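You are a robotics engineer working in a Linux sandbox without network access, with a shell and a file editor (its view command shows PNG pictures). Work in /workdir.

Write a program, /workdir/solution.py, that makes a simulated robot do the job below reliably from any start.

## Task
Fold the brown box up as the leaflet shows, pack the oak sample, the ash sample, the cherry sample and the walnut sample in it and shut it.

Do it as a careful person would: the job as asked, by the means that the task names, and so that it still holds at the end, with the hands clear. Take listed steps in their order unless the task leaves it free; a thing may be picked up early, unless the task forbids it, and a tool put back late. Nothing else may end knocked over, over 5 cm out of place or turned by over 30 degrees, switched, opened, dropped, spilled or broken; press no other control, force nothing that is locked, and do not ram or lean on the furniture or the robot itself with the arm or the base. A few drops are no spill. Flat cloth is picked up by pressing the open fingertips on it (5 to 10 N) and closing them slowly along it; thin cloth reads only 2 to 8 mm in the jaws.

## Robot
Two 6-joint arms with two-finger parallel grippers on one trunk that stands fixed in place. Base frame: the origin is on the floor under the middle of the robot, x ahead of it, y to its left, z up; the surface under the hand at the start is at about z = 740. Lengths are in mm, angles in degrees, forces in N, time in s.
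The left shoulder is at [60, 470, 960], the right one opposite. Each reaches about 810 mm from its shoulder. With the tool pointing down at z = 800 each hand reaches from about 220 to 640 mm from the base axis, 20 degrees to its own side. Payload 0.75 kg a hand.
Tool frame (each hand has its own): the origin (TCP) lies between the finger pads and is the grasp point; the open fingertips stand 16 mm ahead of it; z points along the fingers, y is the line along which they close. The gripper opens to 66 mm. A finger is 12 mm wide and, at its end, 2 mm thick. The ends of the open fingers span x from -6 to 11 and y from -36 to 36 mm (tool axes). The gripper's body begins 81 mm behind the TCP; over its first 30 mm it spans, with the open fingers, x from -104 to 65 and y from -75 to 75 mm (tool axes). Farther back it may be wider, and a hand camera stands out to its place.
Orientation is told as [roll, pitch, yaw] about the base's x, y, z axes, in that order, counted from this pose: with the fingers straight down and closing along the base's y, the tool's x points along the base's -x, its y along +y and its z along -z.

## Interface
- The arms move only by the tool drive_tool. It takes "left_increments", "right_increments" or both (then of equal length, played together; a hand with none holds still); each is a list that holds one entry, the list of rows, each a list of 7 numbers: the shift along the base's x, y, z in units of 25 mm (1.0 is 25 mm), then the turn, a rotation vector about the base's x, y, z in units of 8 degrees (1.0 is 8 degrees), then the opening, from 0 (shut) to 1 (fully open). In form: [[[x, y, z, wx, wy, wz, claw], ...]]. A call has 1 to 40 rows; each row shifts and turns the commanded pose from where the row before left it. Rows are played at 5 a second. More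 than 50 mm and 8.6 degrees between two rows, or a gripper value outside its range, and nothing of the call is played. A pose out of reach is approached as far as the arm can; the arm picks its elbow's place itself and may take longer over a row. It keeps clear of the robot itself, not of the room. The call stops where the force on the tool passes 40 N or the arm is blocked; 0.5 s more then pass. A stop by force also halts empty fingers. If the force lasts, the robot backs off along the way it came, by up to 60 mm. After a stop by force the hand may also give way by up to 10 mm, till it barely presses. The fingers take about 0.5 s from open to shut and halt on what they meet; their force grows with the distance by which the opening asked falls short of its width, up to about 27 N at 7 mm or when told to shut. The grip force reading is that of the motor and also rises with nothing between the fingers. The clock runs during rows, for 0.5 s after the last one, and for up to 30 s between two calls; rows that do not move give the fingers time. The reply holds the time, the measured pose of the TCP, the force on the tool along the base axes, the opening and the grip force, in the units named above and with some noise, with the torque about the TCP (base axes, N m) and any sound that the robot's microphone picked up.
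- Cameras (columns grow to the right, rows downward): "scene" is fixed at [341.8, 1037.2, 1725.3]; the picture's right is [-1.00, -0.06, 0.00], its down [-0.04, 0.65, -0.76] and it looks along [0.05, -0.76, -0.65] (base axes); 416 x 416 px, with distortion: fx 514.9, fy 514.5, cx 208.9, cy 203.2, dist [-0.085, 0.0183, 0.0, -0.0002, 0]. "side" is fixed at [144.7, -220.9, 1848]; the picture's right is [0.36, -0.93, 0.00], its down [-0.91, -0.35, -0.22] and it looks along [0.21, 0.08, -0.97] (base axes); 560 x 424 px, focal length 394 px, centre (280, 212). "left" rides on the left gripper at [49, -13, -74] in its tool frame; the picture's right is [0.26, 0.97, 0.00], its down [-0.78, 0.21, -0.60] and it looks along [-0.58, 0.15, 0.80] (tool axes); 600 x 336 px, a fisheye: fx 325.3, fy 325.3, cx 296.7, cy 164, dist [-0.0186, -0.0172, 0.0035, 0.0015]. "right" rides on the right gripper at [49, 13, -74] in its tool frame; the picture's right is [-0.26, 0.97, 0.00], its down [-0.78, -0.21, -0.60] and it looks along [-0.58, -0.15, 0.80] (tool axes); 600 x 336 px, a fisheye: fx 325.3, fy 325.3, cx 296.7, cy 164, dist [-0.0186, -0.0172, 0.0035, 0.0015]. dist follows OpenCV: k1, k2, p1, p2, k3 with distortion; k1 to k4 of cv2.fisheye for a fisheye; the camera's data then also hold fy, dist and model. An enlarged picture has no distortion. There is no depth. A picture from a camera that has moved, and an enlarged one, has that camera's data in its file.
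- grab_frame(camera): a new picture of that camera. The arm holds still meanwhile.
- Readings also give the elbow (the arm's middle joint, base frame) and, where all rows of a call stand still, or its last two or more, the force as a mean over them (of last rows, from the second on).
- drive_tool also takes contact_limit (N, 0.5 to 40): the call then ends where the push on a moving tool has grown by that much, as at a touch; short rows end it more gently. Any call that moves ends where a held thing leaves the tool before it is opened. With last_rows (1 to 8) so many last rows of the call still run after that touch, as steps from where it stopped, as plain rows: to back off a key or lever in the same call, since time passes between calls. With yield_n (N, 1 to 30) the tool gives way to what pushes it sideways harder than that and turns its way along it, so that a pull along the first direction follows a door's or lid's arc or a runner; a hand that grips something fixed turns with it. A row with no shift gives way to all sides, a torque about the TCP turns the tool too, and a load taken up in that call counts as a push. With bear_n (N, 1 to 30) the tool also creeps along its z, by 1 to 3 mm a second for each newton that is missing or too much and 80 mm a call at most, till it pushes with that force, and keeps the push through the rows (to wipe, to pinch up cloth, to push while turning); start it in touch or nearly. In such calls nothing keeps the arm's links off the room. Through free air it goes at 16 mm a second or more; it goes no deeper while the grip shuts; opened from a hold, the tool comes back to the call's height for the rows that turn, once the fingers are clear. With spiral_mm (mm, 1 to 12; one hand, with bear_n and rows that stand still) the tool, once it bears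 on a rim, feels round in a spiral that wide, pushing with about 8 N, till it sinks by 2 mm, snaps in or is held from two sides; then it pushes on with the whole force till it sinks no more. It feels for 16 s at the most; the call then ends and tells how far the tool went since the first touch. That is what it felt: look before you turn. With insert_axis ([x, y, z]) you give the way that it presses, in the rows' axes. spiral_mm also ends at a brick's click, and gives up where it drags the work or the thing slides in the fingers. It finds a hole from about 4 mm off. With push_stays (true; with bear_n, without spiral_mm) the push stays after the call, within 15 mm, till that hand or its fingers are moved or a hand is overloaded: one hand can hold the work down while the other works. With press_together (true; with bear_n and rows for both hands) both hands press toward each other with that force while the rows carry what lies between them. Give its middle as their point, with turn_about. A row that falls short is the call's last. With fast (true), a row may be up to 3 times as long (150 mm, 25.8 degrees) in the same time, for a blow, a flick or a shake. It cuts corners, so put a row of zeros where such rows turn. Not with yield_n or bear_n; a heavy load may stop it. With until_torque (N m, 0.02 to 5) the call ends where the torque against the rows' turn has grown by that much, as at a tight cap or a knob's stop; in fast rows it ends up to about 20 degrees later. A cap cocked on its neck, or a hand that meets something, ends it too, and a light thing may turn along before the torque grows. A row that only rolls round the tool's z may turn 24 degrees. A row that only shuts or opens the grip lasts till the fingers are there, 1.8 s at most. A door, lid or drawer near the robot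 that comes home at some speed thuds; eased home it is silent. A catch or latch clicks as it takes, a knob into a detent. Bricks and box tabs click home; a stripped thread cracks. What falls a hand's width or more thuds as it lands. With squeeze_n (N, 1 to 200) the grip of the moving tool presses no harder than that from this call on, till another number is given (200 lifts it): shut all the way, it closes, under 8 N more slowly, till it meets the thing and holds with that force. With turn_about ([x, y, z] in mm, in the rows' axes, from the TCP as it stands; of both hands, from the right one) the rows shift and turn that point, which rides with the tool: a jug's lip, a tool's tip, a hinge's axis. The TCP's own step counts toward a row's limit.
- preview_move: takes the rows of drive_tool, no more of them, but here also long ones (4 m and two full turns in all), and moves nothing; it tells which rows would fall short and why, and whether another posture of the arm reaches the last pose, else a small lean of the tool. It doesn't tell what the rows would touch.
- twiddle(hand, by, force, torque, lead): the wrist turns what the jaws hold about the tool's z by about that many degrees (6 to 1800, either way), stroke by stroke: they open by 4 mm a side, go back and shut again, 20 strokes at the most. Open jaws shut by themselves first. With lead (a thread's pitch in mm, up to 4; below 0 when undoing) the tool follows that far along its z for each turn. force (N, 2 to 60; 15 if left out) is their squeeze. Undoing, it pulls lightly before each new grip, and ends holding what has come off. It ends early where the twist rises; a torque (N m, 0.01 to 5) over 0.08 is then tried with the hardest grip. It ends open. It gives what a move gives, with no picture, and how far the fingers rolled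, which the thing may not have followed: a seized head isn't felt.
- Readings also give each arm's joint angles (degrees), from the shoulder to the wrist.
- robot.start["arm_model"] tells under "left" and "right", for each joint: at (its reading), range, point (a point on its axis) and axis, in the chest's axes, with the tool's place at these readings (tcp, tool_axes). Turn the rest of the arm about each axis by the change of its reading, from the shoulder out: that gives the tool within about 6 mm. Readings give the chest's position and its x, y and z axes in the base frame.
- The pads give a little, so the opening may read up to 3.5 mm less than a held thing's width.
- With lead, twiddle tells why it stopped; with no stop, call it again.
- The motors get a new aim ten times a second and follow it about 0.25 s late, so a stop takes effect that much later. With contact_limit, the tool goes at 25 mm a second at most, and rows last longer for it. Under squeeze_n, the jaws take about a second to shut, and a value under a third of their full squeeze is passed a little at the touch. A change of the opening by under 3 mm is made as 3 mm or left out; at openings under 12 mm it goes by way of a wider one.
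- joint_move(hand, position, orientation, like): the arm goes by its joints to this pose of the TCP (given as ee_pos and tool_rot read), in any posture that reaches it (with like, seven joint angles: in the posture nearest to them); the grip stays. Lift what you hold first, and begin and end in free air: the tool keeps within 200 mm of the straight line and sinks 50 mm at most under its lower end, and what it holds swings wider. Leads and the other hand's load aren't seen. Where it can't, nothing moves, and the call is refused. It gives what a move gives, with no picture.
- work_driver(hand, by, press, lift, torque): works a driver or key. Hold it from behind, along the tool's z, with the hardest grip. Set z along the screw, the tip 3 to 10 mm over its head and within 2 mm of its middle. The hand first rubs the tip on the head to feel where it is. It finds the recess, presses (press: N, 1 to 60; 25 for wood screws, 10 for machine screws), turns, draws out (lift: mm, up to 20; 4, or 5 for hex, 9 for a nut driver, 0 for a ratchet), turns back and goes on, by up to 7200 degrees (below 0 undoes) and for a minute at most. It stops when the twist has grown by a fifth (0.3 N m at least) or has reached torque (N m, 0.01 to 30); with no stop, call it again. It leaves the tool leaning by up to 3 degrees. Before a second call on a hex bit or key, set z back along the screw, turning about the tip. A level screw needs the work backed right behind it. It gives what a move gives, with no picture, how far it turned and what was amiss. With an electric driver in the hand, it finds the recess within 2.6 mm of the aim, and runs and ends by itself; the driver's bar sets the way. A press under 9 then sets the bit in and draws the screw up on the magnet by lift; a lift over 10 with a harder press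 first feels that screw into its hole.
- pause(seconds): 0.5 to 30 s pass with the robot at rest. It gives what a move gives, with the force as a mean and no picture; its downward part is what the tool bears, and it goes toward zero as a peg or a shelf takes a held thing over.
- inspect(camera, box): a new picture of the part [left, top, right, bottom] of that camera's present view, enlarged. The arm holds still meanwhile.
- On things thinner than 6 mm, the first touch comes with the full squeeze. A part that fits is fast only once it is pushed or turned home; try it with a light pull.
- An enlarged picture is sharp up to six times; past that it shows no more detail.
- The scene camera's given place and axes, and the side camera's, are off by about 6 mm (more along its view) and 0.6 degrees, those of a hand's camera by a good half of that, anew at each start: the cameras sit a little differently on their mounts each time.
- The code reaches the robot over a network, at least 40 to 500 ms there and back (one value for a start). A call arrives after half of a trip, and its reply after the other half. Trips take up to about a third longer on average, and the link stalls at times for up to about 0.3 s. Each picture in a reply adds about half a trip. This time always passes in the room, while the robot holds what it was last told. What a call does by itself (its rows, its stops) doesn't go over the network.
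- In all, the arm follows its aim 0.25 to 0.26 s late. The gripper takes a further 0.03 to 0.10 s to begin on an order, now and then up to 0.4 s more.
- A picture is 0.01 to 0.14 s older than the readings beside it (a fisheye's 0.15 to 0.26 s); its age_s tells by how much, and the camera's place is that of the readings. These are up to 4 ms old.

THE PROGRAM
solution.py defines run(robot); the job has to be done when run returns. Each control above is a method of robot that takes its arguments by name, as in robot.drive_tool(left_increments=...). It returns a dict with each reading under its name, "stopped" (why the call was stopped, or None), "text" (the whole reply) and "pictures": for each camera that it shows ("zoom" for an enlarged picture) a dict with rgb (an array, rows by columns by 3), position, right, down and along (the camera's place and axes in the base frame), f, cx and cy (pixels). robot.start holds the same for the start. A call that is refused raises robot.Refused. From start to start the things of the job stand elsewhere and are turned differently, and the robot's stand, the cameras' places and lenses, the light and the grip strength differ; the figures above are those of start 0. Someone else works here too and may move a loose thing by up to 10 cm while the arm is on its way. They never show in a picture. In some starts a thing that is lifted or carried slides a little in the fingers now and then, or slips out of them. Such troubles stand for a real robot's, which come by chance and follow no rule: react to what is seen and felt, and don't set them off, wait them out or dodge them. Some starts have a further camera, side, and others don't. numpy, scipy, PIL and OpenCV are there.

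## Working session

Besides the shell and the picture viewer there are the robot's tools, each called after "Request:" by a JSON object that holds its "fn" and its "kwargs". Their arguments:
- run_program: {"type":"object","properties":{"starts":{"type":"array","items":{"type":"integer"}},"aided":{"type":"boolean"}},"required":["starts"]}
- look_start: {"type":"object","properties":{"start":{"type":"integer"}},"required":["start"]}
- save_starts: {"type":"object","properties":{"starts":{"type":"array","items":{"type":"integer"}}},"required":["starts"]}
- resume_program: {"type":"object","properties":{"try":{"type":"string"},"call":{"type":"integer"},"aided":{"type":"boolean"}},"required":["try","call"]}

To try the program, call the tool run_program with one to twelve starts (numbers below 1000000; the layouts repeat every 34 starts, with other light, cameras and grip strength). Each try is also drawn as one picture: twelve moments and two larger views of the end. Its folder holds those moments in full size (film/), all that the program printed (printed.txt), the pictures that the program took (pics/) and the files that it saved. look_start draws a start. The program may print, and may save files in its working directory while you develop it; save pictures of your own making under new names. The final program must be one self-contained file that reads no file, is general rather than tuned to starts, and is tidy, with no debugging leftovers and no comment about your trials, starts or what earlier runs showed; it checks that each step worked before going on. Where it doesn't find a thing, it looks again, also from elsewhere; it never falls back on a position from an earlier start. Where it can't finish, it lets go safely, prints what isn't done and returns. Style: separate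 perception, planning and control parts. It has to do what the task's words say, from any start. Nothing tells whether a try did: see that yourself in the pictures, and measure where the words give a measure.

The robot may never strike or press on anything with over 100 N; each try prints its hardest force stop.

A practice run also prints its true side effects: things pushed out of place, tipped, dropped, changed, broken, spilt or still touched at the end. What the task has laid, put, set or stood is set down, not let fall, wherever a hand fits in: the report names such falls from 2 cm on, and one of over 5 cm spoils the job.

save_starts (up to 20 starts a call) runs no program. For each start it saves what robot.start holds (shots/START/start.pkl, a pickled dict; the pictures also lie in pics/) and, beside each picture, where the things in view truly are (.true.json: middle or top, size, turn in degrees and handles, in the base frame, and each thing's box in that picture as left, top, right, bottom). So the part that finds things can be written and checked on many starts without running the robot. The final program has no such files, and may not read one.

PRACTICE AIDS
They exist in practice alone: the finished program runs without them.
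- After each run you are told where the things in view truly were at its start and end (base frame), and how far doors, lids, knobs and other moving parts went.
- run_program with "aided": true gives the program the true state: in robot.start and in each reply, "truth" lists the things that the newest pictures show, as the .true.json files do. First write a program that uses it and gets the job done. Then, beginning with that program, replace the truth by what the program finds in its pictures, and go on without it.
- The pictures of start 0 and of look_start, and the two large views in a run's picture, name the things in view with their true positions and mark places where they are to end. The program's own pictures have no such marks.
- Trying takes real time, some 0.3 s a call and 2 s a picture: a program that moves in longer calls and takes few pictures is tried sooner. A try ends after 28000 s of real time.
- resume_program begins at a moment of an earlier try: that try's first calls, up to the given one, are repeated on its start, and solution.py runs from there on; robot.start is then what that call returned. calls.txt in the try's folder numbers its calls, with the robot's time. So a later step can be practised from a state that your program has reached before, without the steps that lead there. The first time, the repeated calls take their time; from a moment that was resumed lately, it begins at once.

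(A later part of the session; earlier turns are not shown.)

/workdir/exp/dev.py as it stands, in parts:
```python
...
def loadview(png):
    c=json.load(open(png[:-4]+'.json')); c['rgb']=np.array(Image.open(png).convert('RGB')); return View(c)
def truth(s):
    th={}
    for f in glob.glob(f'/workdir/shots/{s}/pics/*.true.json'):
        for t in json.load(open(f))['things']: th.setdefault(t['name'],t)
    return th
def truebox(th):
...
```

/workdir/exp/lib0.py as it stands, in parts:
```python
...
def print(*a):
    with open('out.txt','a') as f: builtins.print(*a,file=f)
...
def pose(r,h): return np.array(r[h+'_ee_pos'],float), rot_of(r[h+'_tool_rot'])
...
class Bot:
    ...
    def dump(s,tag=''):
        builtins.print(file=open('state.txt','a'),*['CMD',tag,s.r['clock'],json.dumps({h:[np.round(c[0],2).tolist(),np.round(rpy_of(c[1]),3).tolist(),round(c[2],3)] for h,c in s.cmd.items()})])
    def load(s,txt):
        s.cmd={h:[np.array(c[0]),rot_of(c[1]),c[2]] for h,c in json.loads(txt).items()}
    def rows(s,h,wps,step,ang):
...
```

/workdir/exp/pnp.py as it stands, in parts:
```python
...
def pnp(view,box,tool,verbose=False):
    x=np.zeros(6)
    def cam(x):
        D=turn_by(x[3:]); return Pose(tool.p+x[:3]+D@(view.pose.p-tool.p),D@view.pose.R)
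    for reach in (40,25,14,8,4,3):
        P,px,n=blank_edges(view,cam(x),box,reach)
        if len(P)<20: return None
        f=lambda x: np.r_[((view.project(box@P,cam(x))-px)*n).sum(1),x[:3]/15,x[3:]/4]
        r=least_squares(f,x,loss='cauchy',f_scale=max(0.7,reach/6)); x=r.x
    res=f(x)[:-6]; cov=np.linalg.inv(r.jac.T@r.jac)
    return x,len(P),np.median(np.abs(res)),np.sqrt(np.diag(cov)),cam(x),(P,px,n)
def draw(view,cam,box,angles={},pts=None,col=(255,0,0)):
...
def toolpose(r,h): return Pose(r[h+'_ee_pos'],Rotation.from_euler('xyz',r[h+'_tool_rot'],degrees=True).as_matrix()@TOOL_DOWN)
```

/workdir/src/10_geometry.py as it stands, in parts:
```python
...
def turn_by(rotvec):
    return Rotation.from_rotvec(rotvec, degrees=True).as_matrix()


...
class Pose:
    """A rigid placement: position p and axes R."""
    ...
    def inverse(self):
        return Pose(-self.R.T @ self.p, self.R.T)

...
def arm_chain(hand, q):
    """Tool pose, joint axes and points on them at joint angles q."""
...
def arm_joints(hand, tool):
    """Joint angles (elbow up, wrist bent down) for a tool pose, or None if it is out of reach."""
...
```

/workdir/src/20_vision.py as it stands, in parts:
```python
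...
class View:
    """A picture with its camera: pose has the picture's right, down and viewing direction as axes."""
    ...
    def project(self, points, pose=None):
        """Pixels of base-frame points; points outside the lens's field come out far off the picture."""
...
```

View /tmp/m.png

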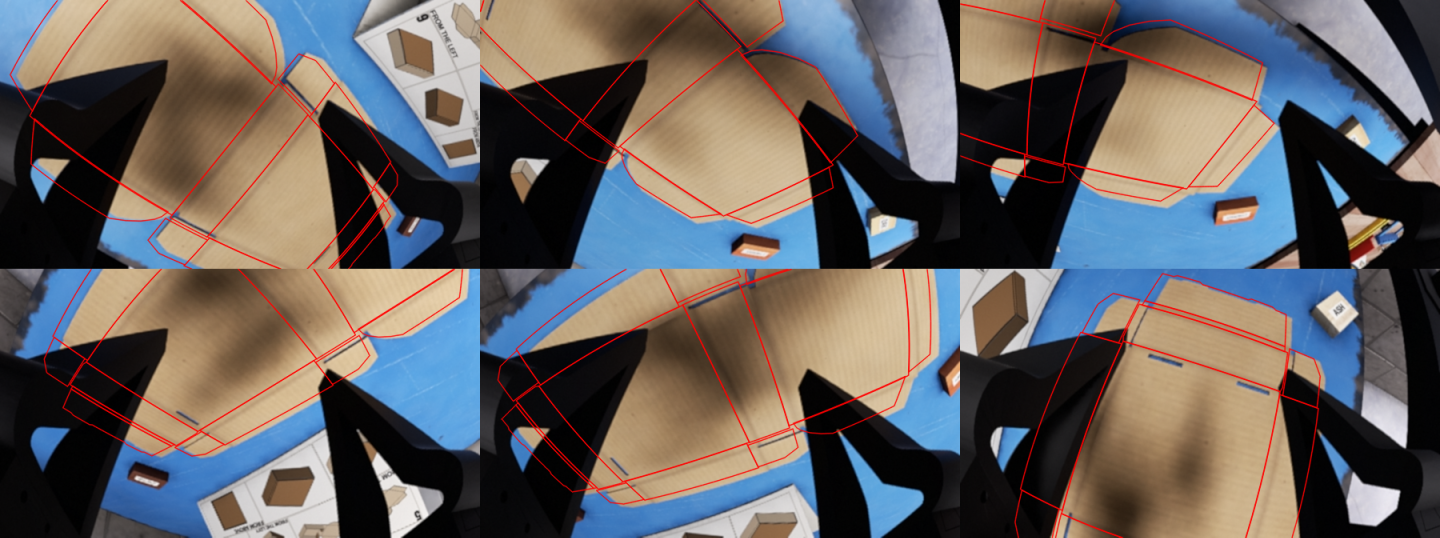

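```bash
cd /workdir; cat >> src/20_vision.py <<'E'

def softened(residuals, scale):
    """Residuals whose squares add up to a loss that grows only slowly for outliers."""
    return np.sign(residuals) * np.sqrt(np.log1p((residuals / scale) ** 2))

E
sed -i 's|f=lambda x: np.r_\[((view.project(box@P,cam(x))-px)\*n).sum(1),x\[:3\]/15,x\[3:\]/4\]|f=lambda x: np.r_[softened(((view.project(box@P,cam(x))-px)*n).sum(1),max(0.7,reach/5)),x[:3]/8,x[3:]/3]|; s|r=least_squares(f,x,loss=.cauchy.,f_scale=max(0.7,reach/6))|r=least_squares(f,x)|; s|(40,25,14,8,4,3)|(24,16,10,6,4,3)|' exp/pnp.py
cat > /tmp/t.py <<'E'
exec(open('exp/pnp.py').read())
out={}
for s in (0,8):
    d=f'runs/012_start{s}'; box=truebox(truth(s)); ims=[]; rows=[]
    fs=sorted(glob.glob(d+'/pics/*left.png'))[1:]
    d0=pickle.load(open(f'shots/{s}/start.pkl','rb')); mount=toolpose(d0,'left').inverse()@View(d0['pictures']['left']).pose
    print(mount.p)
    for f in fs:
        v=loadview(f); tool=v.pose@mount.inverse(); o=pnp(v,box,tool)
        if o is None: print('none'); continue
        x,n,med,sd,cam,(P,px,_)=o
        if len(rows)<11: print(arm_joints('left',tool).round().astype(int),'dp',x[:3],'dRtool',x[3:]@tool.R,n,'%.2f'%med,'sd%.1f'%sd[:3].max())
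        ims.append(draw(v,cam,box,pts=px)); rows.append((v,tool,P,px,_))
    out[s]=(box,mount,rows)
    # joint model fit
    def cam(x,tool,mode):
        q=arm_joints('left',tool); T,ax,pts=arm_chain('left',q)
        g=np.array([np.cross(ax[j],T.p-T.R[:,2]*90-pts[j])[2] for j in range(6)])/100
        T=arm_chain('left',q+x[:6]+(x[12:18]*g if mode>0 else 0))[0]
        if mode>1: T=T@Pose(x[18:21],turn_by(x[21:24]))
        return T@Pose(mount.p+x[6:9],turn_by(x[9:12])@mount.R)
    for mode in (0,1):
        sig=np.r_[[3]*6,[3]*3,[.35]*3,[1]*6,[5]*3,[3]*3]
        f=lambda x: np.concatenate([softened(((v.project(box@P,cam(x,t,mode))-px)*n).sum(1),1.5) for v,t,P,px,n in rows]+[x/sig*3])
        r=least_squares(f,np.zeros(24)); x=r.x
        print('mode',mode,np.round(x[:6],2).tolist(),x[6:9],x[9:12],np.round(x[12:18],2).tolist(),'med px',np.array([np.median(np.abs(((v.project(box@P,cam(x,t,mode))-px)*n).sum(1))) for v,t,P,px,n in rows]))
pickle.dump({s:(b.p,b.R,[(t.p,t.R,P,px,n) for v,t,P,px,n in r]) for s,(b,m,r) in out.items()},open('/tmp/cal.pkl','wb'))
E
timeout 500 python3 /tmp/t.py
```

```text
[ 48.7 -12.1 -73.8]
[69 52 41 -2 87 68] dp [ 7.4 -1.2 -2. ] dRtool [-2.  -2.5  1.4] 174 0.18 sd0.3
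[ 59  13 114 -35  47 -64] dp [ 1.2 -4.1 -0.8] dRtool [-0.1  2.   2.9] 156 0.17 sd0.6
[ 52  25  87  15  51 138] dp [ 1.7  4.  -5.9] dRtool [ 0.3 -2.4  2.8] 96 0.12 sd0.8
[ 53  46  53   3  80 -97] dp [-2.8  0.7 -1.5] dRtool [1.8 2.2 1.7] 123 0.13 sd0.8
[  54   55   47  -14  107 -105] dp [-1.8  0.5  2.7] dRtool [1.8 2.4 0.3] 90 0.09 sd0.4
[ 75  45  58 -15  61 119] dp [7.5 0.9 0.4] dRtool [ 0.3 -2.5  2.5] 170 0.11 sd0.6
[65 26 88 -9 58 17] dp [ 3.7 -9.2  0.9] dRtool [-2.8  0.7  2.1] 166 0.18 sd0.8
[ 71  45  50  -8  83 127] dp [8.4 3.2 1.1] dRtool [ 0.8 -2.8  1.5] 161 0.12 sd0.5
[ 59  40  68 -20 103 -87] dp [-0.2 -0.3  2.5] dRtool [0.7 2.8 0.4] 132 0.16 sd0.8
[ 65  51  46  -6  82 -48] dp [-1.  -1.9 -1.4] dRtool [-0.9  2.5  1.5] 116 0.11 sd1.1
[  43   37   80   13   56 -137] dp [-4.7  0.9 -4.8] dRtool [ 2.6 -0.1  2.7] 180 0.24 sd0.3
mode 0 [0.73, 0.62, -0.99, -2.8, 1.3, -0.61] [-4.  -1.1  1.8] [ 0.1 -0.3  0. ] [0.0, 0.0, 0.0, 0.0, 0.0, 0.0] med px [0.5 0.5 1.1 0.3 1.3 0.4 0.6 0.4 0.6 0.2 0.5 0.6 0.9 0.4 0.4 0.7 0.3 0.4 0.8 0.4 0.6 0.4]
mode 1 [0.7, 1.95, -1.9, -2.72, 1.36, -0.6] [-4.2 -1.  -0.1] [ 0.1 -0.3  0. ] [0.0, 0.18, -0.22, 0.56, 0.28, 0.0] med px [0.4 0.4 0.3 0.2 0.6 0.6 0.3 0.3 0.5 0.3 0.8 0.7 0.5 0.3 0.2 0.6 0.2 0.2 0.5 0.6 0.6 0.4]
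[ 49.1 -12.8 -73.5]
[ 51  28  88 -30  52 -79] dp [-2.1  4.5 -0.2] dRtool [ 0.6 -1.   0.7] 168 0.16 sd0.5
[61 39 69 -5 70 99] dp [ 1.2 -2.7  1.7] dRtool [0.4 1.4 1.2] 174 0.19 sd0.5
[62 30 82 -7 78 81] dp [-0.3 -4.2  1.7] dRtool [0.7 1.6 1.4] 162 0.10 sd0.5
[59 43 58 -7 71  8] dp [-5.3 -3.   0.8] dRtool [ 1.1 -0.2  1.1] 188 0.23 sd0.8
[59 46 53 -1 85 25] dp [-3.1 -3.1  1.6] dRtool [1.7 0.3 1.6] 244 0.17 sd0.3
[ 51  46  65  50  27 113] dp [7.4 4.5 4.8] dRtool [0.4 0.8 0.6] 117 0.15 sd0.9
[ 56  46  59 -28  80 -71] dp [-3.1  2.7 -0.2] dRtool [ 1.  -1.5  1.5] 150 0.25 sd0.5
[56 33 72 -3 82 80] dp [ 0.6 -3.2  1.8] dRtool [0.9 1.5 1.6] 115 0.11 sd1.1
[  58   29   89  -47   55 -109] dp [-0.4  6.6  0.2] dRtool [-0.  -1.1  0.7] 210 0.13 sd0.7
[ 54  53  47   7  72 -49] dp [-3.1  1.8  3.7] dRtool [ 1.1 -1.3  1.2] 152 0.09 sd0.9
[57 19 92 -6 72 56] dp [-1.6 -3.7  1.5] dRtool [1.4 1.1 1.3] 196 0.18 sd0.4
mode 0 [-0.47, -0.12, -0.05, 1.51, 0.05, -2.12] [ 0.2 -3.  -1. ] [ 0.3 -0.   0.1] [0.0, 0.0, 0.0, 0.0, 0.0, 0.0] med px [0.2 0.3 0.1 0.3 0.2 0.4 0.2 0.1 0.2 0.2 0.2 0.2 0.2 0.3 0.2 0.2 0.3 0.2 0.2 0.1 0.3 0.2]
mode 1 [-0.47, -0.25, -0.08, 1.51, 0.03, -2.12] [ 0.1 -3.  -0.8] [ 0.3 -0.   0.1] [0.0, -0.01, -0.03, -0.02, 0.0, 0.0] med px [0.2 0.3 0.1 0.3 0.2 0.3 0.2 0.1 0.2 0.2 0.2 0.2 0.2 0.3 0.2 0.2 0.3 0.3 0.2 0.1 0.3 0.2]
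```

```bash
cd /workdir; ls; wc -l src/* exp/*; cat src/00_head.py src/10_geometry.py
```

```text
exp
last.sh
pics
runs
shots
solution.py
src
start0
   11 src/00_head.py
  167 src/10_geometry.py
  156 src/20_vision.py
   29 exp/dev.py
   40 exp/e1.py
   20 exp/e2.py
   17 exp/e3.py
   20 exp/e4.py
   14 exp/e5.py
   22 exp/e6.py
  130 exp/lib0.py
   10 exp/mk.py
   13 exp/mont.py
   28 exp/pnp.py
  677 total
"""Fold a roll-end mailer box from its flat blank, pack four wood samples in it and shut it.

Lengths are in mm, angles in degrees. The parts are: geometry, perception, planning, control and the job.
"""
import math

import cv2
import numpy as np
from scipy.optimize import least_squares
from scipy.spatial.transform import Rotation


# ======================================================================================
# Geometry
# ======================================================================================

TABLE_Z = 740.0
X, Y, Z = np.eye(3)


def vec(*values):
    return np.array(values, float)


def unit(v):
    v = np.asarray(v, float)
    return v / np.linalg.norm(v)


def turn(axis, degrees):
    """Rotation matrix about an axis."""
    x, y, z = unit(axis)
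    k = np.array([[0, -z, y], [z, 0, -x], [-y, x, 0]])
    a = math.radians(degrees)
    return np.eye(3) + math.sin(a) * k + (1 - math.cos(a)) * k @ k


def turn_by(rotvec):
    return Rotation.from_rotvec(rotvec, degrees=True).as_matrix()


def turn_between(start, end):
    """Rotation vector that takes one orientation to another."""
    return Rotation.from_matrix(end @ start.T).as_rotvec(degrees=True)


def wrap(degrees):
    return (degrees + 180.0) % 360.0 - 180.0


class Pose:
    """A rigid placement: position p and axes R."""

    def __init__(self, p=(0, 0, 0), R=np.eye(3)):
        self.p = np.array(p, float)
        self.R = np.array(R, float)

    def __matmul__(self, other):
        if isinstance(other, Pose):
            return Pose(self.p + self.R @ other.p, self.R @ other.R)
        return np.asarray(other, float) @ self.R.T + self.p

    def inverse(self):
        return Pose(-self.R.T @ self.p, self.R.T)

    def shifted(self, by):
        return Pose(self.p + by, self.R)

    @property
    def yaw(self):
        return math.degrees(math.atan2(self.R[1, 0], self.R[0, 0]))


def on_table(x, y, yaw):
    return Pose((x, y, TABLE_Z), turn(Z, yaw))


# The box's frame lies under the middle of its floor: y toward the lid, z up.
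CARD = 3.0
FLOOR_X, FLOOR_Y, WALL = 86.5, 91.6, 50.0
SAMPLE = vec(66, 46, 20)


def _whole(half):
    return half + [(-x, y) for x, y in reversed(half)]


def _panels():
    """name: (parent, point on the crease, crease's axis, outline on the flat blank)"""
    panels = {
        "floor": (None, (0, 0), X, _whole([(86.5, -91.6), (86.5, 91.6)])),
        "front": ("floor", (0, -91.6), -X, _whole([(88.5, -142.0), (88.5, -97.0), (86.5, -91.6)])),
        "top": ("front", (0, -141.6), -X, _whole([(84.3, -148.5), (84.8, -141.6)])),
        "inner": ("top", (0, -148.5), -X, _whole([(29, -196.6), (33, -199.6), (62, -199.6), (66, -196.6),
                                                   (80.5, -196.6), (84.2, -148.5)])),
        "back": ("floor", (0, 91.6), X, _whole([(86.8, 91.6), (86.8, 141.6)])),
        "lid": ("back", (0, 141.6), X, _whole([(83, 141.6), (83, 314.6)])),
        "flap": ("lid", (0, 314.6), X, _whole([(77.5, 314.6), (65.4, 356.2)])),
    }
    for s, tag in ((1, "+"), (-1, "-")):
        def flip(points):
            return [(s * x, y) for x, y in points][::s]
        panels["side" + tag] = ("floor", (s * 86.5, 0), -s * Y,
                                flip([(86.5, -88.2), (137, -88.2), (137, 88.2), (86.5, 88.2)]))
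        panels["front ear" + tag] = ("side" + tag, (s * 112, -88.2), -X,
                                     flip([(90.3, -148), (124.5, -148), (135.1, -128.5), (135.1, -88.2), (90.3, -88.2)]))
        panels["back ear" + tag] = ("side" + tag, (s * 112, 88.2), X,
                                    flip([(90.2, 88.2), (135, 88.2), (135, 125), (125, 145), (90.2, 145)]))
        panels["wing" + tag] = ("lid", (s * 82, 228), -s * Y,
                                flip([(82, 147.5), (90.8, 149.7), (97.5, 154), (107.5, 164.5), (116.4, 178),
                                      (124.2, 193.6), (124.2, 291.2), (82, 308.6)]))
    return panels


PANELS = _panels()


def panel_poses(angles):
    """For each panel, the pose that takes its place on the flat blank to its place at these crease angles."""
    poses = {}
    for name, (parent, point, axis, _) in PANELS.items():
        if parent is None:
            poses[name] = Pose()
            continue
        R = turn(axis, angles.get(name, 0.0))
        crease = vec(*point, CARD / 2)
        poses[name] = poses[parent] @ Pose(crease - R @ crease, R)
    return poses


# The arms: waist, shoulder, elbow, forearm roll, wrist pitch, wrist roll.
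SHOULDER = {"left": vec(60, 470, 960), "right": vec(60, -470, 960)}
SENSE = {"left": -1.0, "right": 1.0}
UPPER_ARM, FOREARM, HAND = vec(60, 0, 300), 300.0, 200.0
JOINT_RANGE = np.array([[-175, 175], [-104, 70], [2, 178], [-175, 175], [-105, 126], [-175, 175]], float)
WRIST_TO_TOOL = np.array([[0, 0, 1], [0, 1, 0], [-1, 0, 0.0]])
TOOL_DOWN = np.diag([-1.0, 1.0, -1.0])
OPENING, TIP = 66.0, 16.5


def arm_chain(hand, q):
    """Tool pose, joint axes and points on them at joint angles q."""
    s = SENSE[hand]
    waist = turn(Z, s * q[0])
    elbow = SHOULDER[hand] + waist @ turn(Y, q[1]) @ UPPER_ARM
    forearm = waist @ turn(Y, q[1] + q[2] - 90)
    wrist = elbow + forearm[:, 0] * FOREARM
    rolled = forearm @ turn(X, s * q[3])
    R = rolled @ turn(Y, q[4]) @ turn(X, s * q[5]) @ WRIST_TO_TOOL
    axes = np.array([s * Z, waist[:, 1], waist[:, 1], s * forearm[:, 0], rolled[:, 1], s * R[:, 2]])
    points = np.array([SHOULDER[hand], SHOULDER[hand], elbow, wrist, wrist, wrist])
    return Pose(wrist + R[:, 2] * HAND, R), axes, points


def arm_joints(hand, tool):
    """Joint angles (elbow up, wrist bent down) for a tool pose, or None if it is out of reach."""
    s = SENSE[hand]
    w = tool.p - HAND * tool.R[:, 2] - SHOULDER[hand]
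    upper, d = np.linalg.norm(UPPER_ARM), np.linalg.norm(w)
    if not 60 < d < upper + FOREARM - 0.5:
        return None
    azimuth, rise = math.degrees(math.atan2(w[1], w[0])), math.asin(w[2] / d)
    a = math.acos((upper ** 2 + d * d - FOREARM ** 2) / (2 * upper * d))
    b = math.acos((FOREARM ** 2 + d * d - upper ** 2) / (2 * FOREARM * d))
    shoulder = 90 - math.degrees(rise + a + math.atan2(UPPER_ARM[0], UPPER_ARM[2]))
    pitch = math.degrees(b - rise)
    m = (turn(Z, azimuth) @ turn(Y, pitch)).T @ tool.R @ WRIST_TO_TOOL.T
    bend = math.degrees(math.acos(min(1.0, max(-1.0, m[0, 0]))))
    roll, spin = math.degrees(math.atan2(m[1, 0], -m[2, 0])), math.degrees(math.atan2(m[0, 1], m[0, 2]))
    return vec(s * azimuth, shoulder, pitch + 90 - shoulder, s * roll, bend, s * spin)


def tool_axes(along, closing):
    """Tool orientation with the fingers along one direction, closing as nearly as can be along another."""
    z = unit(along)
    y = unit(closing - z * np.dot(closing, z))
    return np.column_stack([np.cross(y, z), y, z])
```

```bash
cd /workdir; cat src/20_vision.py exp/lib0.py exp/mk.py
```

```text
# ======================================================================================
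# Perception
# ======================================================================================

class View:
    """A picture with its camera: pose has the picture's right, down and viewing direction as axes."""

    def __init__(self, picture):
        self.rgb = np.asarray(picture["rgb"])
        axes = np.column_stack([picture["right"], picture["down"], picture["along"]]).astype(float)
        u, _, vt = np.linalg.svd(axes)
        self.pose = Pose(picture["position"], u @ vt)
        self.focal = vec(picture["f"], picture.get("fy", picture["f"]))
        self.centre = vec(picture["cx"], picture["cy"])
        self.dist = picture.get("dist")
        self.fisheye = picture.get("model") == "fisheye"
        self.size = vec(self.rgb.shape[1], self.rgb.shape[0])
        self.colour = cv2.GaussianBlur(self.rgb.astype(np.float32), (0, 0), 0.7)

    def project(self, points, pose=None):
        """Pixels of base-frame points; points outside the lens's field come out far off the picture."""
        pose = pose or self.pose
        c = (np.asarray(points, float) - pose.p) @ pose.R
        if self.fisheye:
            r = np.maximum(np.hypot(c[..., 0], c[..., 1]), 1e-9)
            t = np.arctan2(r, c[..., 2])
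            valid = t < 1.3
            bent = t * (1 + sum(k * t ** (2 * i + 2) for i, k in enumerate(self.dist)))
            n = c[..., :2] * (bent / r)[..., None]
        else:
            n = c[..., :2] / np.maximum(c[..., 2:], 1e-6)
            r2 = np.minimum((n * n).sum(-1), 4.0)
            valid = (c[..., 2] > 1) & (r2 < 1.2)
            if self.dist is not None:
                k1, k2, p1, p2, k3 = self.dist
                x, y = n[..., 0], n[..., 1]
                g = 1 + r2 * (k1 + r2 * (k2 + r2 * k3))
                n = np.stack([x * g + 2 * p1 * x * y + p2 * (r2 + 2 * x * x),
                              y * g + p1 * (r2 + 2 * y * y) + 2 * p2 * x * y], -1)
        return np.where(valid[..., None], n * self.focal + self.centre, -1e4)

    def contains(self, pixels, margin=1.0):
        return ((pixels >= margin) & (pixels <= self.size - margin)).all(-1)

    def sample(self, pixels):
        """Colours at pixels (rows x columns x 2); black outside the picture."""
        p = (pixels - 0.5).astype(np.float32)
        return cv2.remap(self.colour, p[..., 0], p[..., 1], cv2.INTER_LINEAR, borderMode=cv2.BORDER_CONSTANT)


def blueness(colour):
    """About 0.4 on the blue table, 0 on grey or black things and -0.25 on card, in light and shade alike."""
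    return (colour[..., 2] - colour[..., 0]) / (colour[..., 2] + colour[..., 0] + 25.0)


def table_like(colour):
    return (blueness(colour) > 0.13) & (colour[..., 2] > 40)


def card_like(colour):
    return (blueness(colour) < -0.07) & (colour[..., 0] > 50)


def table_grid(step, low=(100, -760), high=(900, 760), z=TABLE_Z):
    xs, ys = np.meshgrid(np.arange(low[0], high[0], step), np.arange(low[1], high[1], step), indexing="ij")
    return np.stack([xs, ys, np.full(xs.shape, float(z))], -1)


def find_blank(views, step=5.0):
    """Rough pose of the flat blank: its shape is matched to a top view made of all pictures."""
    grid = table_grid(step, (-300, -1000), (1100, 1000), TABLE_Z + CARD)
    card = np.zeros(grid.shape[:2], np.float32)
    table = np.zeros_like(card)
    for view in views:
        colour = view.sample(view.project(grid))
        card += card_like(colour)
        table += table_like(colour)
    card, table = card / len(views), table / len(views)
    half = int(400 / step)
    best = (-np.inf, None)
    for yaw in range(0, 360, 3):
        shape = np.zeros((2 * half + 1, 2 * half + 1), np.uint8)
        for _, _, _, outline in PANELS.values():
            points = np.array(outline) @ turn(Z, yaw)[:2, :2].T / step + half
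            cv2.fillPoly(shape, [np.round(points[:, ::-1] * 16).astype(np.int32)], 1, shift=4)
        rim = (cv2.dilate(shape, np.ones((9, 9))) - shape).astype(np.float32)
        score = cv2.matchTemplate(card - table, shape.astype(np.float32) - rim, cv2.TM_CCORR)
        _, top, _, (column, row) = cv2.minMaxLoc(score)
        if top > best[0]:
            best = (top, on_table(*grid[row + half, column + half, :2], yaw), top / shape.sum())
    return best[1], best[2]


def _rim_points(spacing=4.0):
    """Points along the free edges of every panel, with their outward normals, on the flat blank."""
    outlines = {name: np.array(panel[3], np.float32) for name, panel in PANELS.items()}
    rims = {}
    for name, outline in outlines.items():
        points, normals = [], []
        for a, b in zip(outline, np.roll(outline, -1, 0)):
            length = np.linalg.norm(b - a)
            normal = vec(b[1] - a[1], a[0] - b[0]) / length
            for t in np.arange(2.0, length - 1.9, spacing):
                point = a + (b - a) * t / length
                probe = tuple(float(v) for v in point + 0.8 * normal)
                if all(cv2.pointPolygonTest(o, probe, False) < 0 for o in outlines.values()):
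                    points.append([*point, CARD / 2])
                    normals.append([*normal, 0])
        rims[name] = (np.array(points).reshape(-1, 3), np.array(normals).reshape(-1, 3))
    return rims


RIMS = _rim_points()


def edge_offsets(view, pixels, normals, reach):
    """How far along its normal each pixel is from a step from card to table, and where there is a clear one."""
    steps = np.arange(-reach - 4, reach + 4.01, 0.5)
    colour = view.sample(pixels[:, None] + steps[None, :, None] * normals[:, None])
    contrast = colour[..., 2] - colour[..., 0]
    inner, outer = slice(0, -12), slice(12, None)
    fits = card_like(colour)[:, inner] & table_like(colour)[:, outer]
    rise = np.where(fits, contrast[:, 8:-4] - contrast[:, 4:-8], -1.0)
    rise = rise * np.exp(-0.5 * (steps[6:-6] / (1.2 * reach)) ** 2)
    index = rise.argmax(1)
    rows = np.arange(len(pixels))
    window = contrast[rows[:, None], index[:, None] + np.arange(13)]
    slope = np.maximum(np.diff(window, axis=1), 0) ** 2 + 1e-6
    offset = steps[index] + 0.25 + 0.5 * (slope @ np.arange(12)) / slope.sum(1)
    return offset, (rise[rows, index] > 4) & view.contains(pixels + offset[:, None] * normals, 4)


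def blank_edges(view, camera, box, reach, panels=RIMS):
    """Matches the flat panels' rims to a picture: box-frame points, and the line in the picture for each."""
    points = np.vstack([RIMS[name][0] for name in panels])
    normals = np.vstack([RIMS[name][1] for name in panels])
    facing = (((box.inverse() @ camera.p) - points) * normals).sum(1) > 0
    points = points + np.outer(np.where(facing, -CARD / 2, CARD / 2), Z)
    pixels = view.project(box @ points, camera)
    seen = view.contains(pixels, -reach)
    points, normals, pixels = points[seen], normals[seen], pixels[seen]
    if not len(points):
        return points, pixels, pixels
    along = view.project(box @ (points + np.cross(Z, normals)), camera) - pixels
    across = np.column_stack([along[:, 1], -along[:, 0]])
    across /= np.maximum(np.linalg.norm(across, axis=1, keepdims=True), 1e-9)
    across *= np.sign(((view.project(box @ (points + normals), camera) - pixels) * across).sum(1))[:, None]
    offset, clear = edge_offsets(view, pixels, across, reach)
    return points[clear], (pixels + offset[:, None] * across)[clear], across[clear]


def softened(residuals, scale):
    """Residuals whose squares add up to a loss that grows only slowly for outliers."""
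    return np.sign(residuals) * np.sqrt(np.log1p((residuals / scale) ** 2))

import numpy as np, math, json, pickle
from scipy.spatial.transform import Rotation as Rot
np.set_printoptions(precision=1, suppress=True, linewidth=200)
R0 = np.diag([-1.0, 1.0, -1.0])
import builtins, signal
def _dog(*a): raise SystemExit('watchdog')
if 'STATE' in globals(): signal.signal(signal.SIGALRM,_dog); signal.alarm(700)
def print(*a):
    with open('out.txt','a') as f: builtins.print(*a,file=f)
def rot_of(rpy): return Rot.from_euler('xyz', rpy, degrees=True).as_matrix() @ R0
def rpy_of(R): return Rot.from_matrix(R @ R0.T).as_euler('xyz', degrees=True)
def rv(axis, deg):
    a=np.array(axis,float); return Rot.from_rotvec(a/np.linalg.norm(a)*np.radians(deg)).as_matrix()
def pose(r,h): return np.array(r[h+'_ee_pos'],float), rot_of(r[h+'_tool_rot'])
def show(r,tag='',hands=('left','right')):
    s=f"{tag} t={r.get('clock')}"
    for h in hands:
        s+=f" | {h[0].upper()} p{np.array(r[h+'_ee_pos'])} r{np.array(r[h+'_tool_rot'])} F{np.array(r[h+'_contact_force'])} w{r[h+'_gripper_width']}"
    if r.get('stopped'): s+=' STOP '+str(r['stopped'])
    print(s)

SH={'left':np.array([60,470,960.]),'right':np.array([60,-470,960.])}
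L1=math.hypot(300,60); A1=math.degrees(math.atan2(60,300)); L2=300.; L3=200.
def ik(h,p,R):
    """joint angles q1,q2,q4,q5,q6,q7 as read"""
    sg=1 if h=='right' else -1
    W=p-L3*R[:,2]-SH[h]
    az=math.atan2(W[1],W[0]); r=math.hypot(W[0],W[1]); d=math.hypot(r,W[2])
    if d>L1+L2-0.5: return None
    el=math.atan2(W[2],r); a=math.acos((L1*L1+d*d-L2*L2)/(2*L1*d)); b=math.acos((L2*L2+d*d-L1*L1)/(2*L2*d))
    q2=90-math.degrees(el+a)-A1; pit=-math.degrees(el-b); q4=pit+90-q2
    F=rv([0,0,1],math.degrees(az))@rv([0,1,0],pit)
    M=F.T@R@np.array([[0,0,1],[0,1,0],[-1,0,0.]]).T
    a5,a6,a7=Rot.from_matrix(M).as_euler('XYX',degrees=True)
    return np.array([sg*math.degrees(az),q2,q4,sg*a5,a6,sg*a7])
def frame(z,y):
    z=np.array(z,float); z/=np.linalg.norm(z); y=np.array(y,float); y=y-z*(y@z); y/=np.linalg.norm(y)
    return np.c_[np.cross(y,z),y,z]
class Bot:
    def __init__(s,robot,cmd=None):
        s.robot=robot; s.r=robot.start; s.cams={}
        if STATE: s.load(STATE); s.r=robot.pause(seconds=0.5)
        else: s.cmd={h:[*pose(s.r,h),s.r[h+'_gripper_width']/66] for h in SH}
    def dump(s,tag=''):
        builtins.print(file=open('state.txt','a'),*['CMD',tag,s.r['clock'],json.dumps({h:[np.round(c[0],2).tolist(),np.round(rpy_of(c[1]),3).tolist(),round(c[2],3)] for h,c in s.cmd.items()})])
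    def load(s,txt):
        s.cmd={h:[np.array(c[0]),rot_of(c[1]),c[2]] for h,c in json.loads(txt).items()}
    def rows(s,h,wps,step,ang):
        p,R,g=s.cmd[h]; out=[]
        for wp in wps:
            p1=np.array(wp[0],float) if wp[0] is not None else p
            R1=wp[1] if len(wp)>1 and wp[1] is not None else R
            g1=wp[2] if len(wp)>2 and wp[2] is not None else g
            w=Rot.from_matrix(R1@R.T).as_rotvec(degrees=True)
            n=max(1,math.ceil(np.linalg.norm(p1-p)/step-1e-9),math.ceil(np.linalg.norm(w)/ang-1e-9))
            for i in range(n): out.append([*((p1-p)/n/25),*(w/n/8),float(np.clip(g+(g1-g)*(i+1)/n,0,1))])
            p,R,g=p1,R1,g1
        return [[float(x) for x in row] for row in out],[p,R,g]
    def move(s,left=None,right=None,step=30,ang=8,hold=0,**k):
        plan={h:s.rows(h,w,step,ang) for h,w in (('left',left),('right',right)) if w}
        n=max(len(v[0]) for v in plan.values())+hold
        for h,(rows,end) in plan.items():
            rows+= [[0,0,0,0,0,0,end[2]]]*(n-len(rows)); s.cmd[h]=end
        for i in range(0,n,40):
            s.r=s.robot.drive_tool(**{h+'_increments':[v[0][i:i+40]] for h,v in plan.items()},**k)
            if i+40>=n and not s.r['stopped']:
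                with open('log.pkl','ab') as f: pickle.dump(({h:list(c) for h,c in s.cmd.items()},{a:v for a,v in s.r.items() if a not in('pictures','text')}),f)
            if s.r['stopped']:
                print('stopped:',s.r['stopped'])
                for h in plan: s.cmd[h][:2]=pose(s.r,h)
                break
        return s.r
    def go(s,h,p=None,R=None,g=None,**k): return s.move(**{h:[(p,R,g)]},**k)
    def settle(s,h,p,R,n=2,gain=0.8):
        for i in range(n):
            q,Q=pose(s.r,h)
            w=Rot.from_matrix(R@Q.T).as_rotvec()
            s.go(h,s.cmd[h][0]+gain*(p-q),Rot.from_rotvec(gain*w).as_matrix()@s.cmd[h][1],hold=1)
    def zoom(s,cam,P,half):
        c=s.cams[cam]
        d=np.array(P)-c['position']; z=d@c['along']; u=c['cx']+c['f']*d@c['right']/z; v=c['cy']+c['f']*d@c['down']/z
        hh=half*c['f']/z; H,W=c['rgb'].shape[:2]; hw=hh*W/H
        u=np.clip(u,hw,W-hw); v=np.clip(v,hh,H-hh)
        r=s.robot.inspect(camera=cam,box=[float(x) for x in (u-hw,v-hh,u+hw,v+hh)]); s.last=r
        return r['pictures']['zoom']
    def getcams(s):
        for cam in ('scene','side'):
            s.cams[cam]=s.robot.start['pictures'][cam] if cam in s.robot.start['pictures'] else s.robot.grab_frame(camera=cam)['pictures'][cam]
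def angles(r):
    return ' '.join(f"{''.join(w[0] for w in t['name'].split()[2:])}={t['now']:.0f}" for t in r.get('truth',[]) if 'now' in t and abs(t['now'])>1)+' '+' '.join(f"box{[int(x) for x in t['centre']]} {t['yaw']:.0f}/{t.get('tilt')}" for t in r.get('truth',[]) if t['name']=='brown box')
class Box:
    def __init__(s,r):
        t=[t for t in r['truth'] if t['name']=='brown box'][0]
        s.c=np.array([t['centre'][0],t['centre'][1],740.]); s.R=rv([0,0,1],t['yaw'])
    def P(s,x,y,z): return s.c+s.R@np.array([x,y,z],float)
    def inv(s,p): return s.R.T@(p-s.c)
    def F(s,z,y): return s.R@frame(z,y)
def tcp_for(tip,R,side=0,w=66): return tip-R@np.array([0,side*w/2,16.5])
def tip_of(r,h,side=0):
    p,R=pose(r,h); return p+R@np.array([0,side*r[h+'_gripper_width']/2,16.5])
def tn(d): return math.tan(math.radians(d))
def fk(h,q):
    sg=1 if h=='right' else -1
    A=rv([0,0,1],sg*q[0]); y=A[:,1]; P0=SH[h]
    E=P0+A@rv([0,1,0],q[1])@[60,0,300]; F=A@rv([0,1,0],q[1]+q[2]-90); W=E+F[:,0]*L2
    G=F@rv([1,0,0],sg*q[3]); Hh=G@rv([0,1,0],q[4]); T=Hh@rv([1,0,0],sg*q[5])
    R=T@np.array([[0,0,1],[0,1,0],[-1,0,0.]]); p=W+R[:,2]*L3
    axes=[np.array([0,0,sg*1.]),y,y,sg*F[:,0],G[:,1],sg*Hh[:,0]]; pts=[P0,P0,E,W,W,W]
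    return p,R,np.array(axes),np.array(pts)
def jac(h,q,pt=None):
    p,R,ax,pts=fk(h,q); pt=p if pt is None else pt
    return np.vstack([np.cross(ax,pt-pts).T,ax.T])
def loadlog(f):
    out=[]
    with open(f,'rb') as fh:
        while True:
            try: out.append(pickle.load(fh))
            except EOFError: return out
def touch(b,h,force=6,step=3,n=20,d=(0,0,-1)):
    for i in range(n):
        b.go(h,b.cmd[h][0]+step*np.array(d,float),hold=0)
        if b.r[h+'_contact_force'][2]>force or b.r['stopped']: return True
    return False
def jmove(b,h,q1,g=None,hold=1):
    q0=ik(h,b.cmd[h][0],b.cmd[h][1]); n=int(np.abs(q1-q0).max()/6)+1
    b.move(**{h:[(*fk(h,q0+(q1-q0)*(i+1)/n)[:2],g) for i in range(n)]},step=45,hold=hold)
def lowest(h,q):
    p,R,_,_=fk(h,q)
    pts=np.array([[0,35,17],[0,-35,17],[20,76,-72],[-20,76,-72],[20,-76,-72],[-20,-76,-72],[-113,25,-115],[-113,-25,-115],[-113,25,-158],[-113,-25,-158],[65,25,-66],[65,-25,-66],[0,0,-200]])@R.T+p
    return pts
import sys,glob,re
state=None
if len(sys.argv)>2:
    d=glob.glob(f'/workdir/runs/{int(sys.argv[2]):03d}_*')[0]
    L=[l for l in open(d+'/state.txt') if l.split()[1]==sys.argv[3]][-1]
    t=float(L.split()[2]); state=L[L.index('{'):].strip()
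    calls=[l.split() for l in open(d+'/calls.txt')]
    c=min((c for c in calls if c[0].isdigit()),key=lambda c:abs(float(c[1])-t+0.1))
    print('resume',d.split('/')[-1],c,t)
open('/workdir/solution.py','w').write(''.join(open(f).read() for f in sorted(glob.glob('/workdir/src/[012]*.py')))+f'STATE={state!r}\n'+open('/workdir/exp/lib0.py').read()+open(f'/workdir/exp/{sys.argv[1]}.py').read())
```

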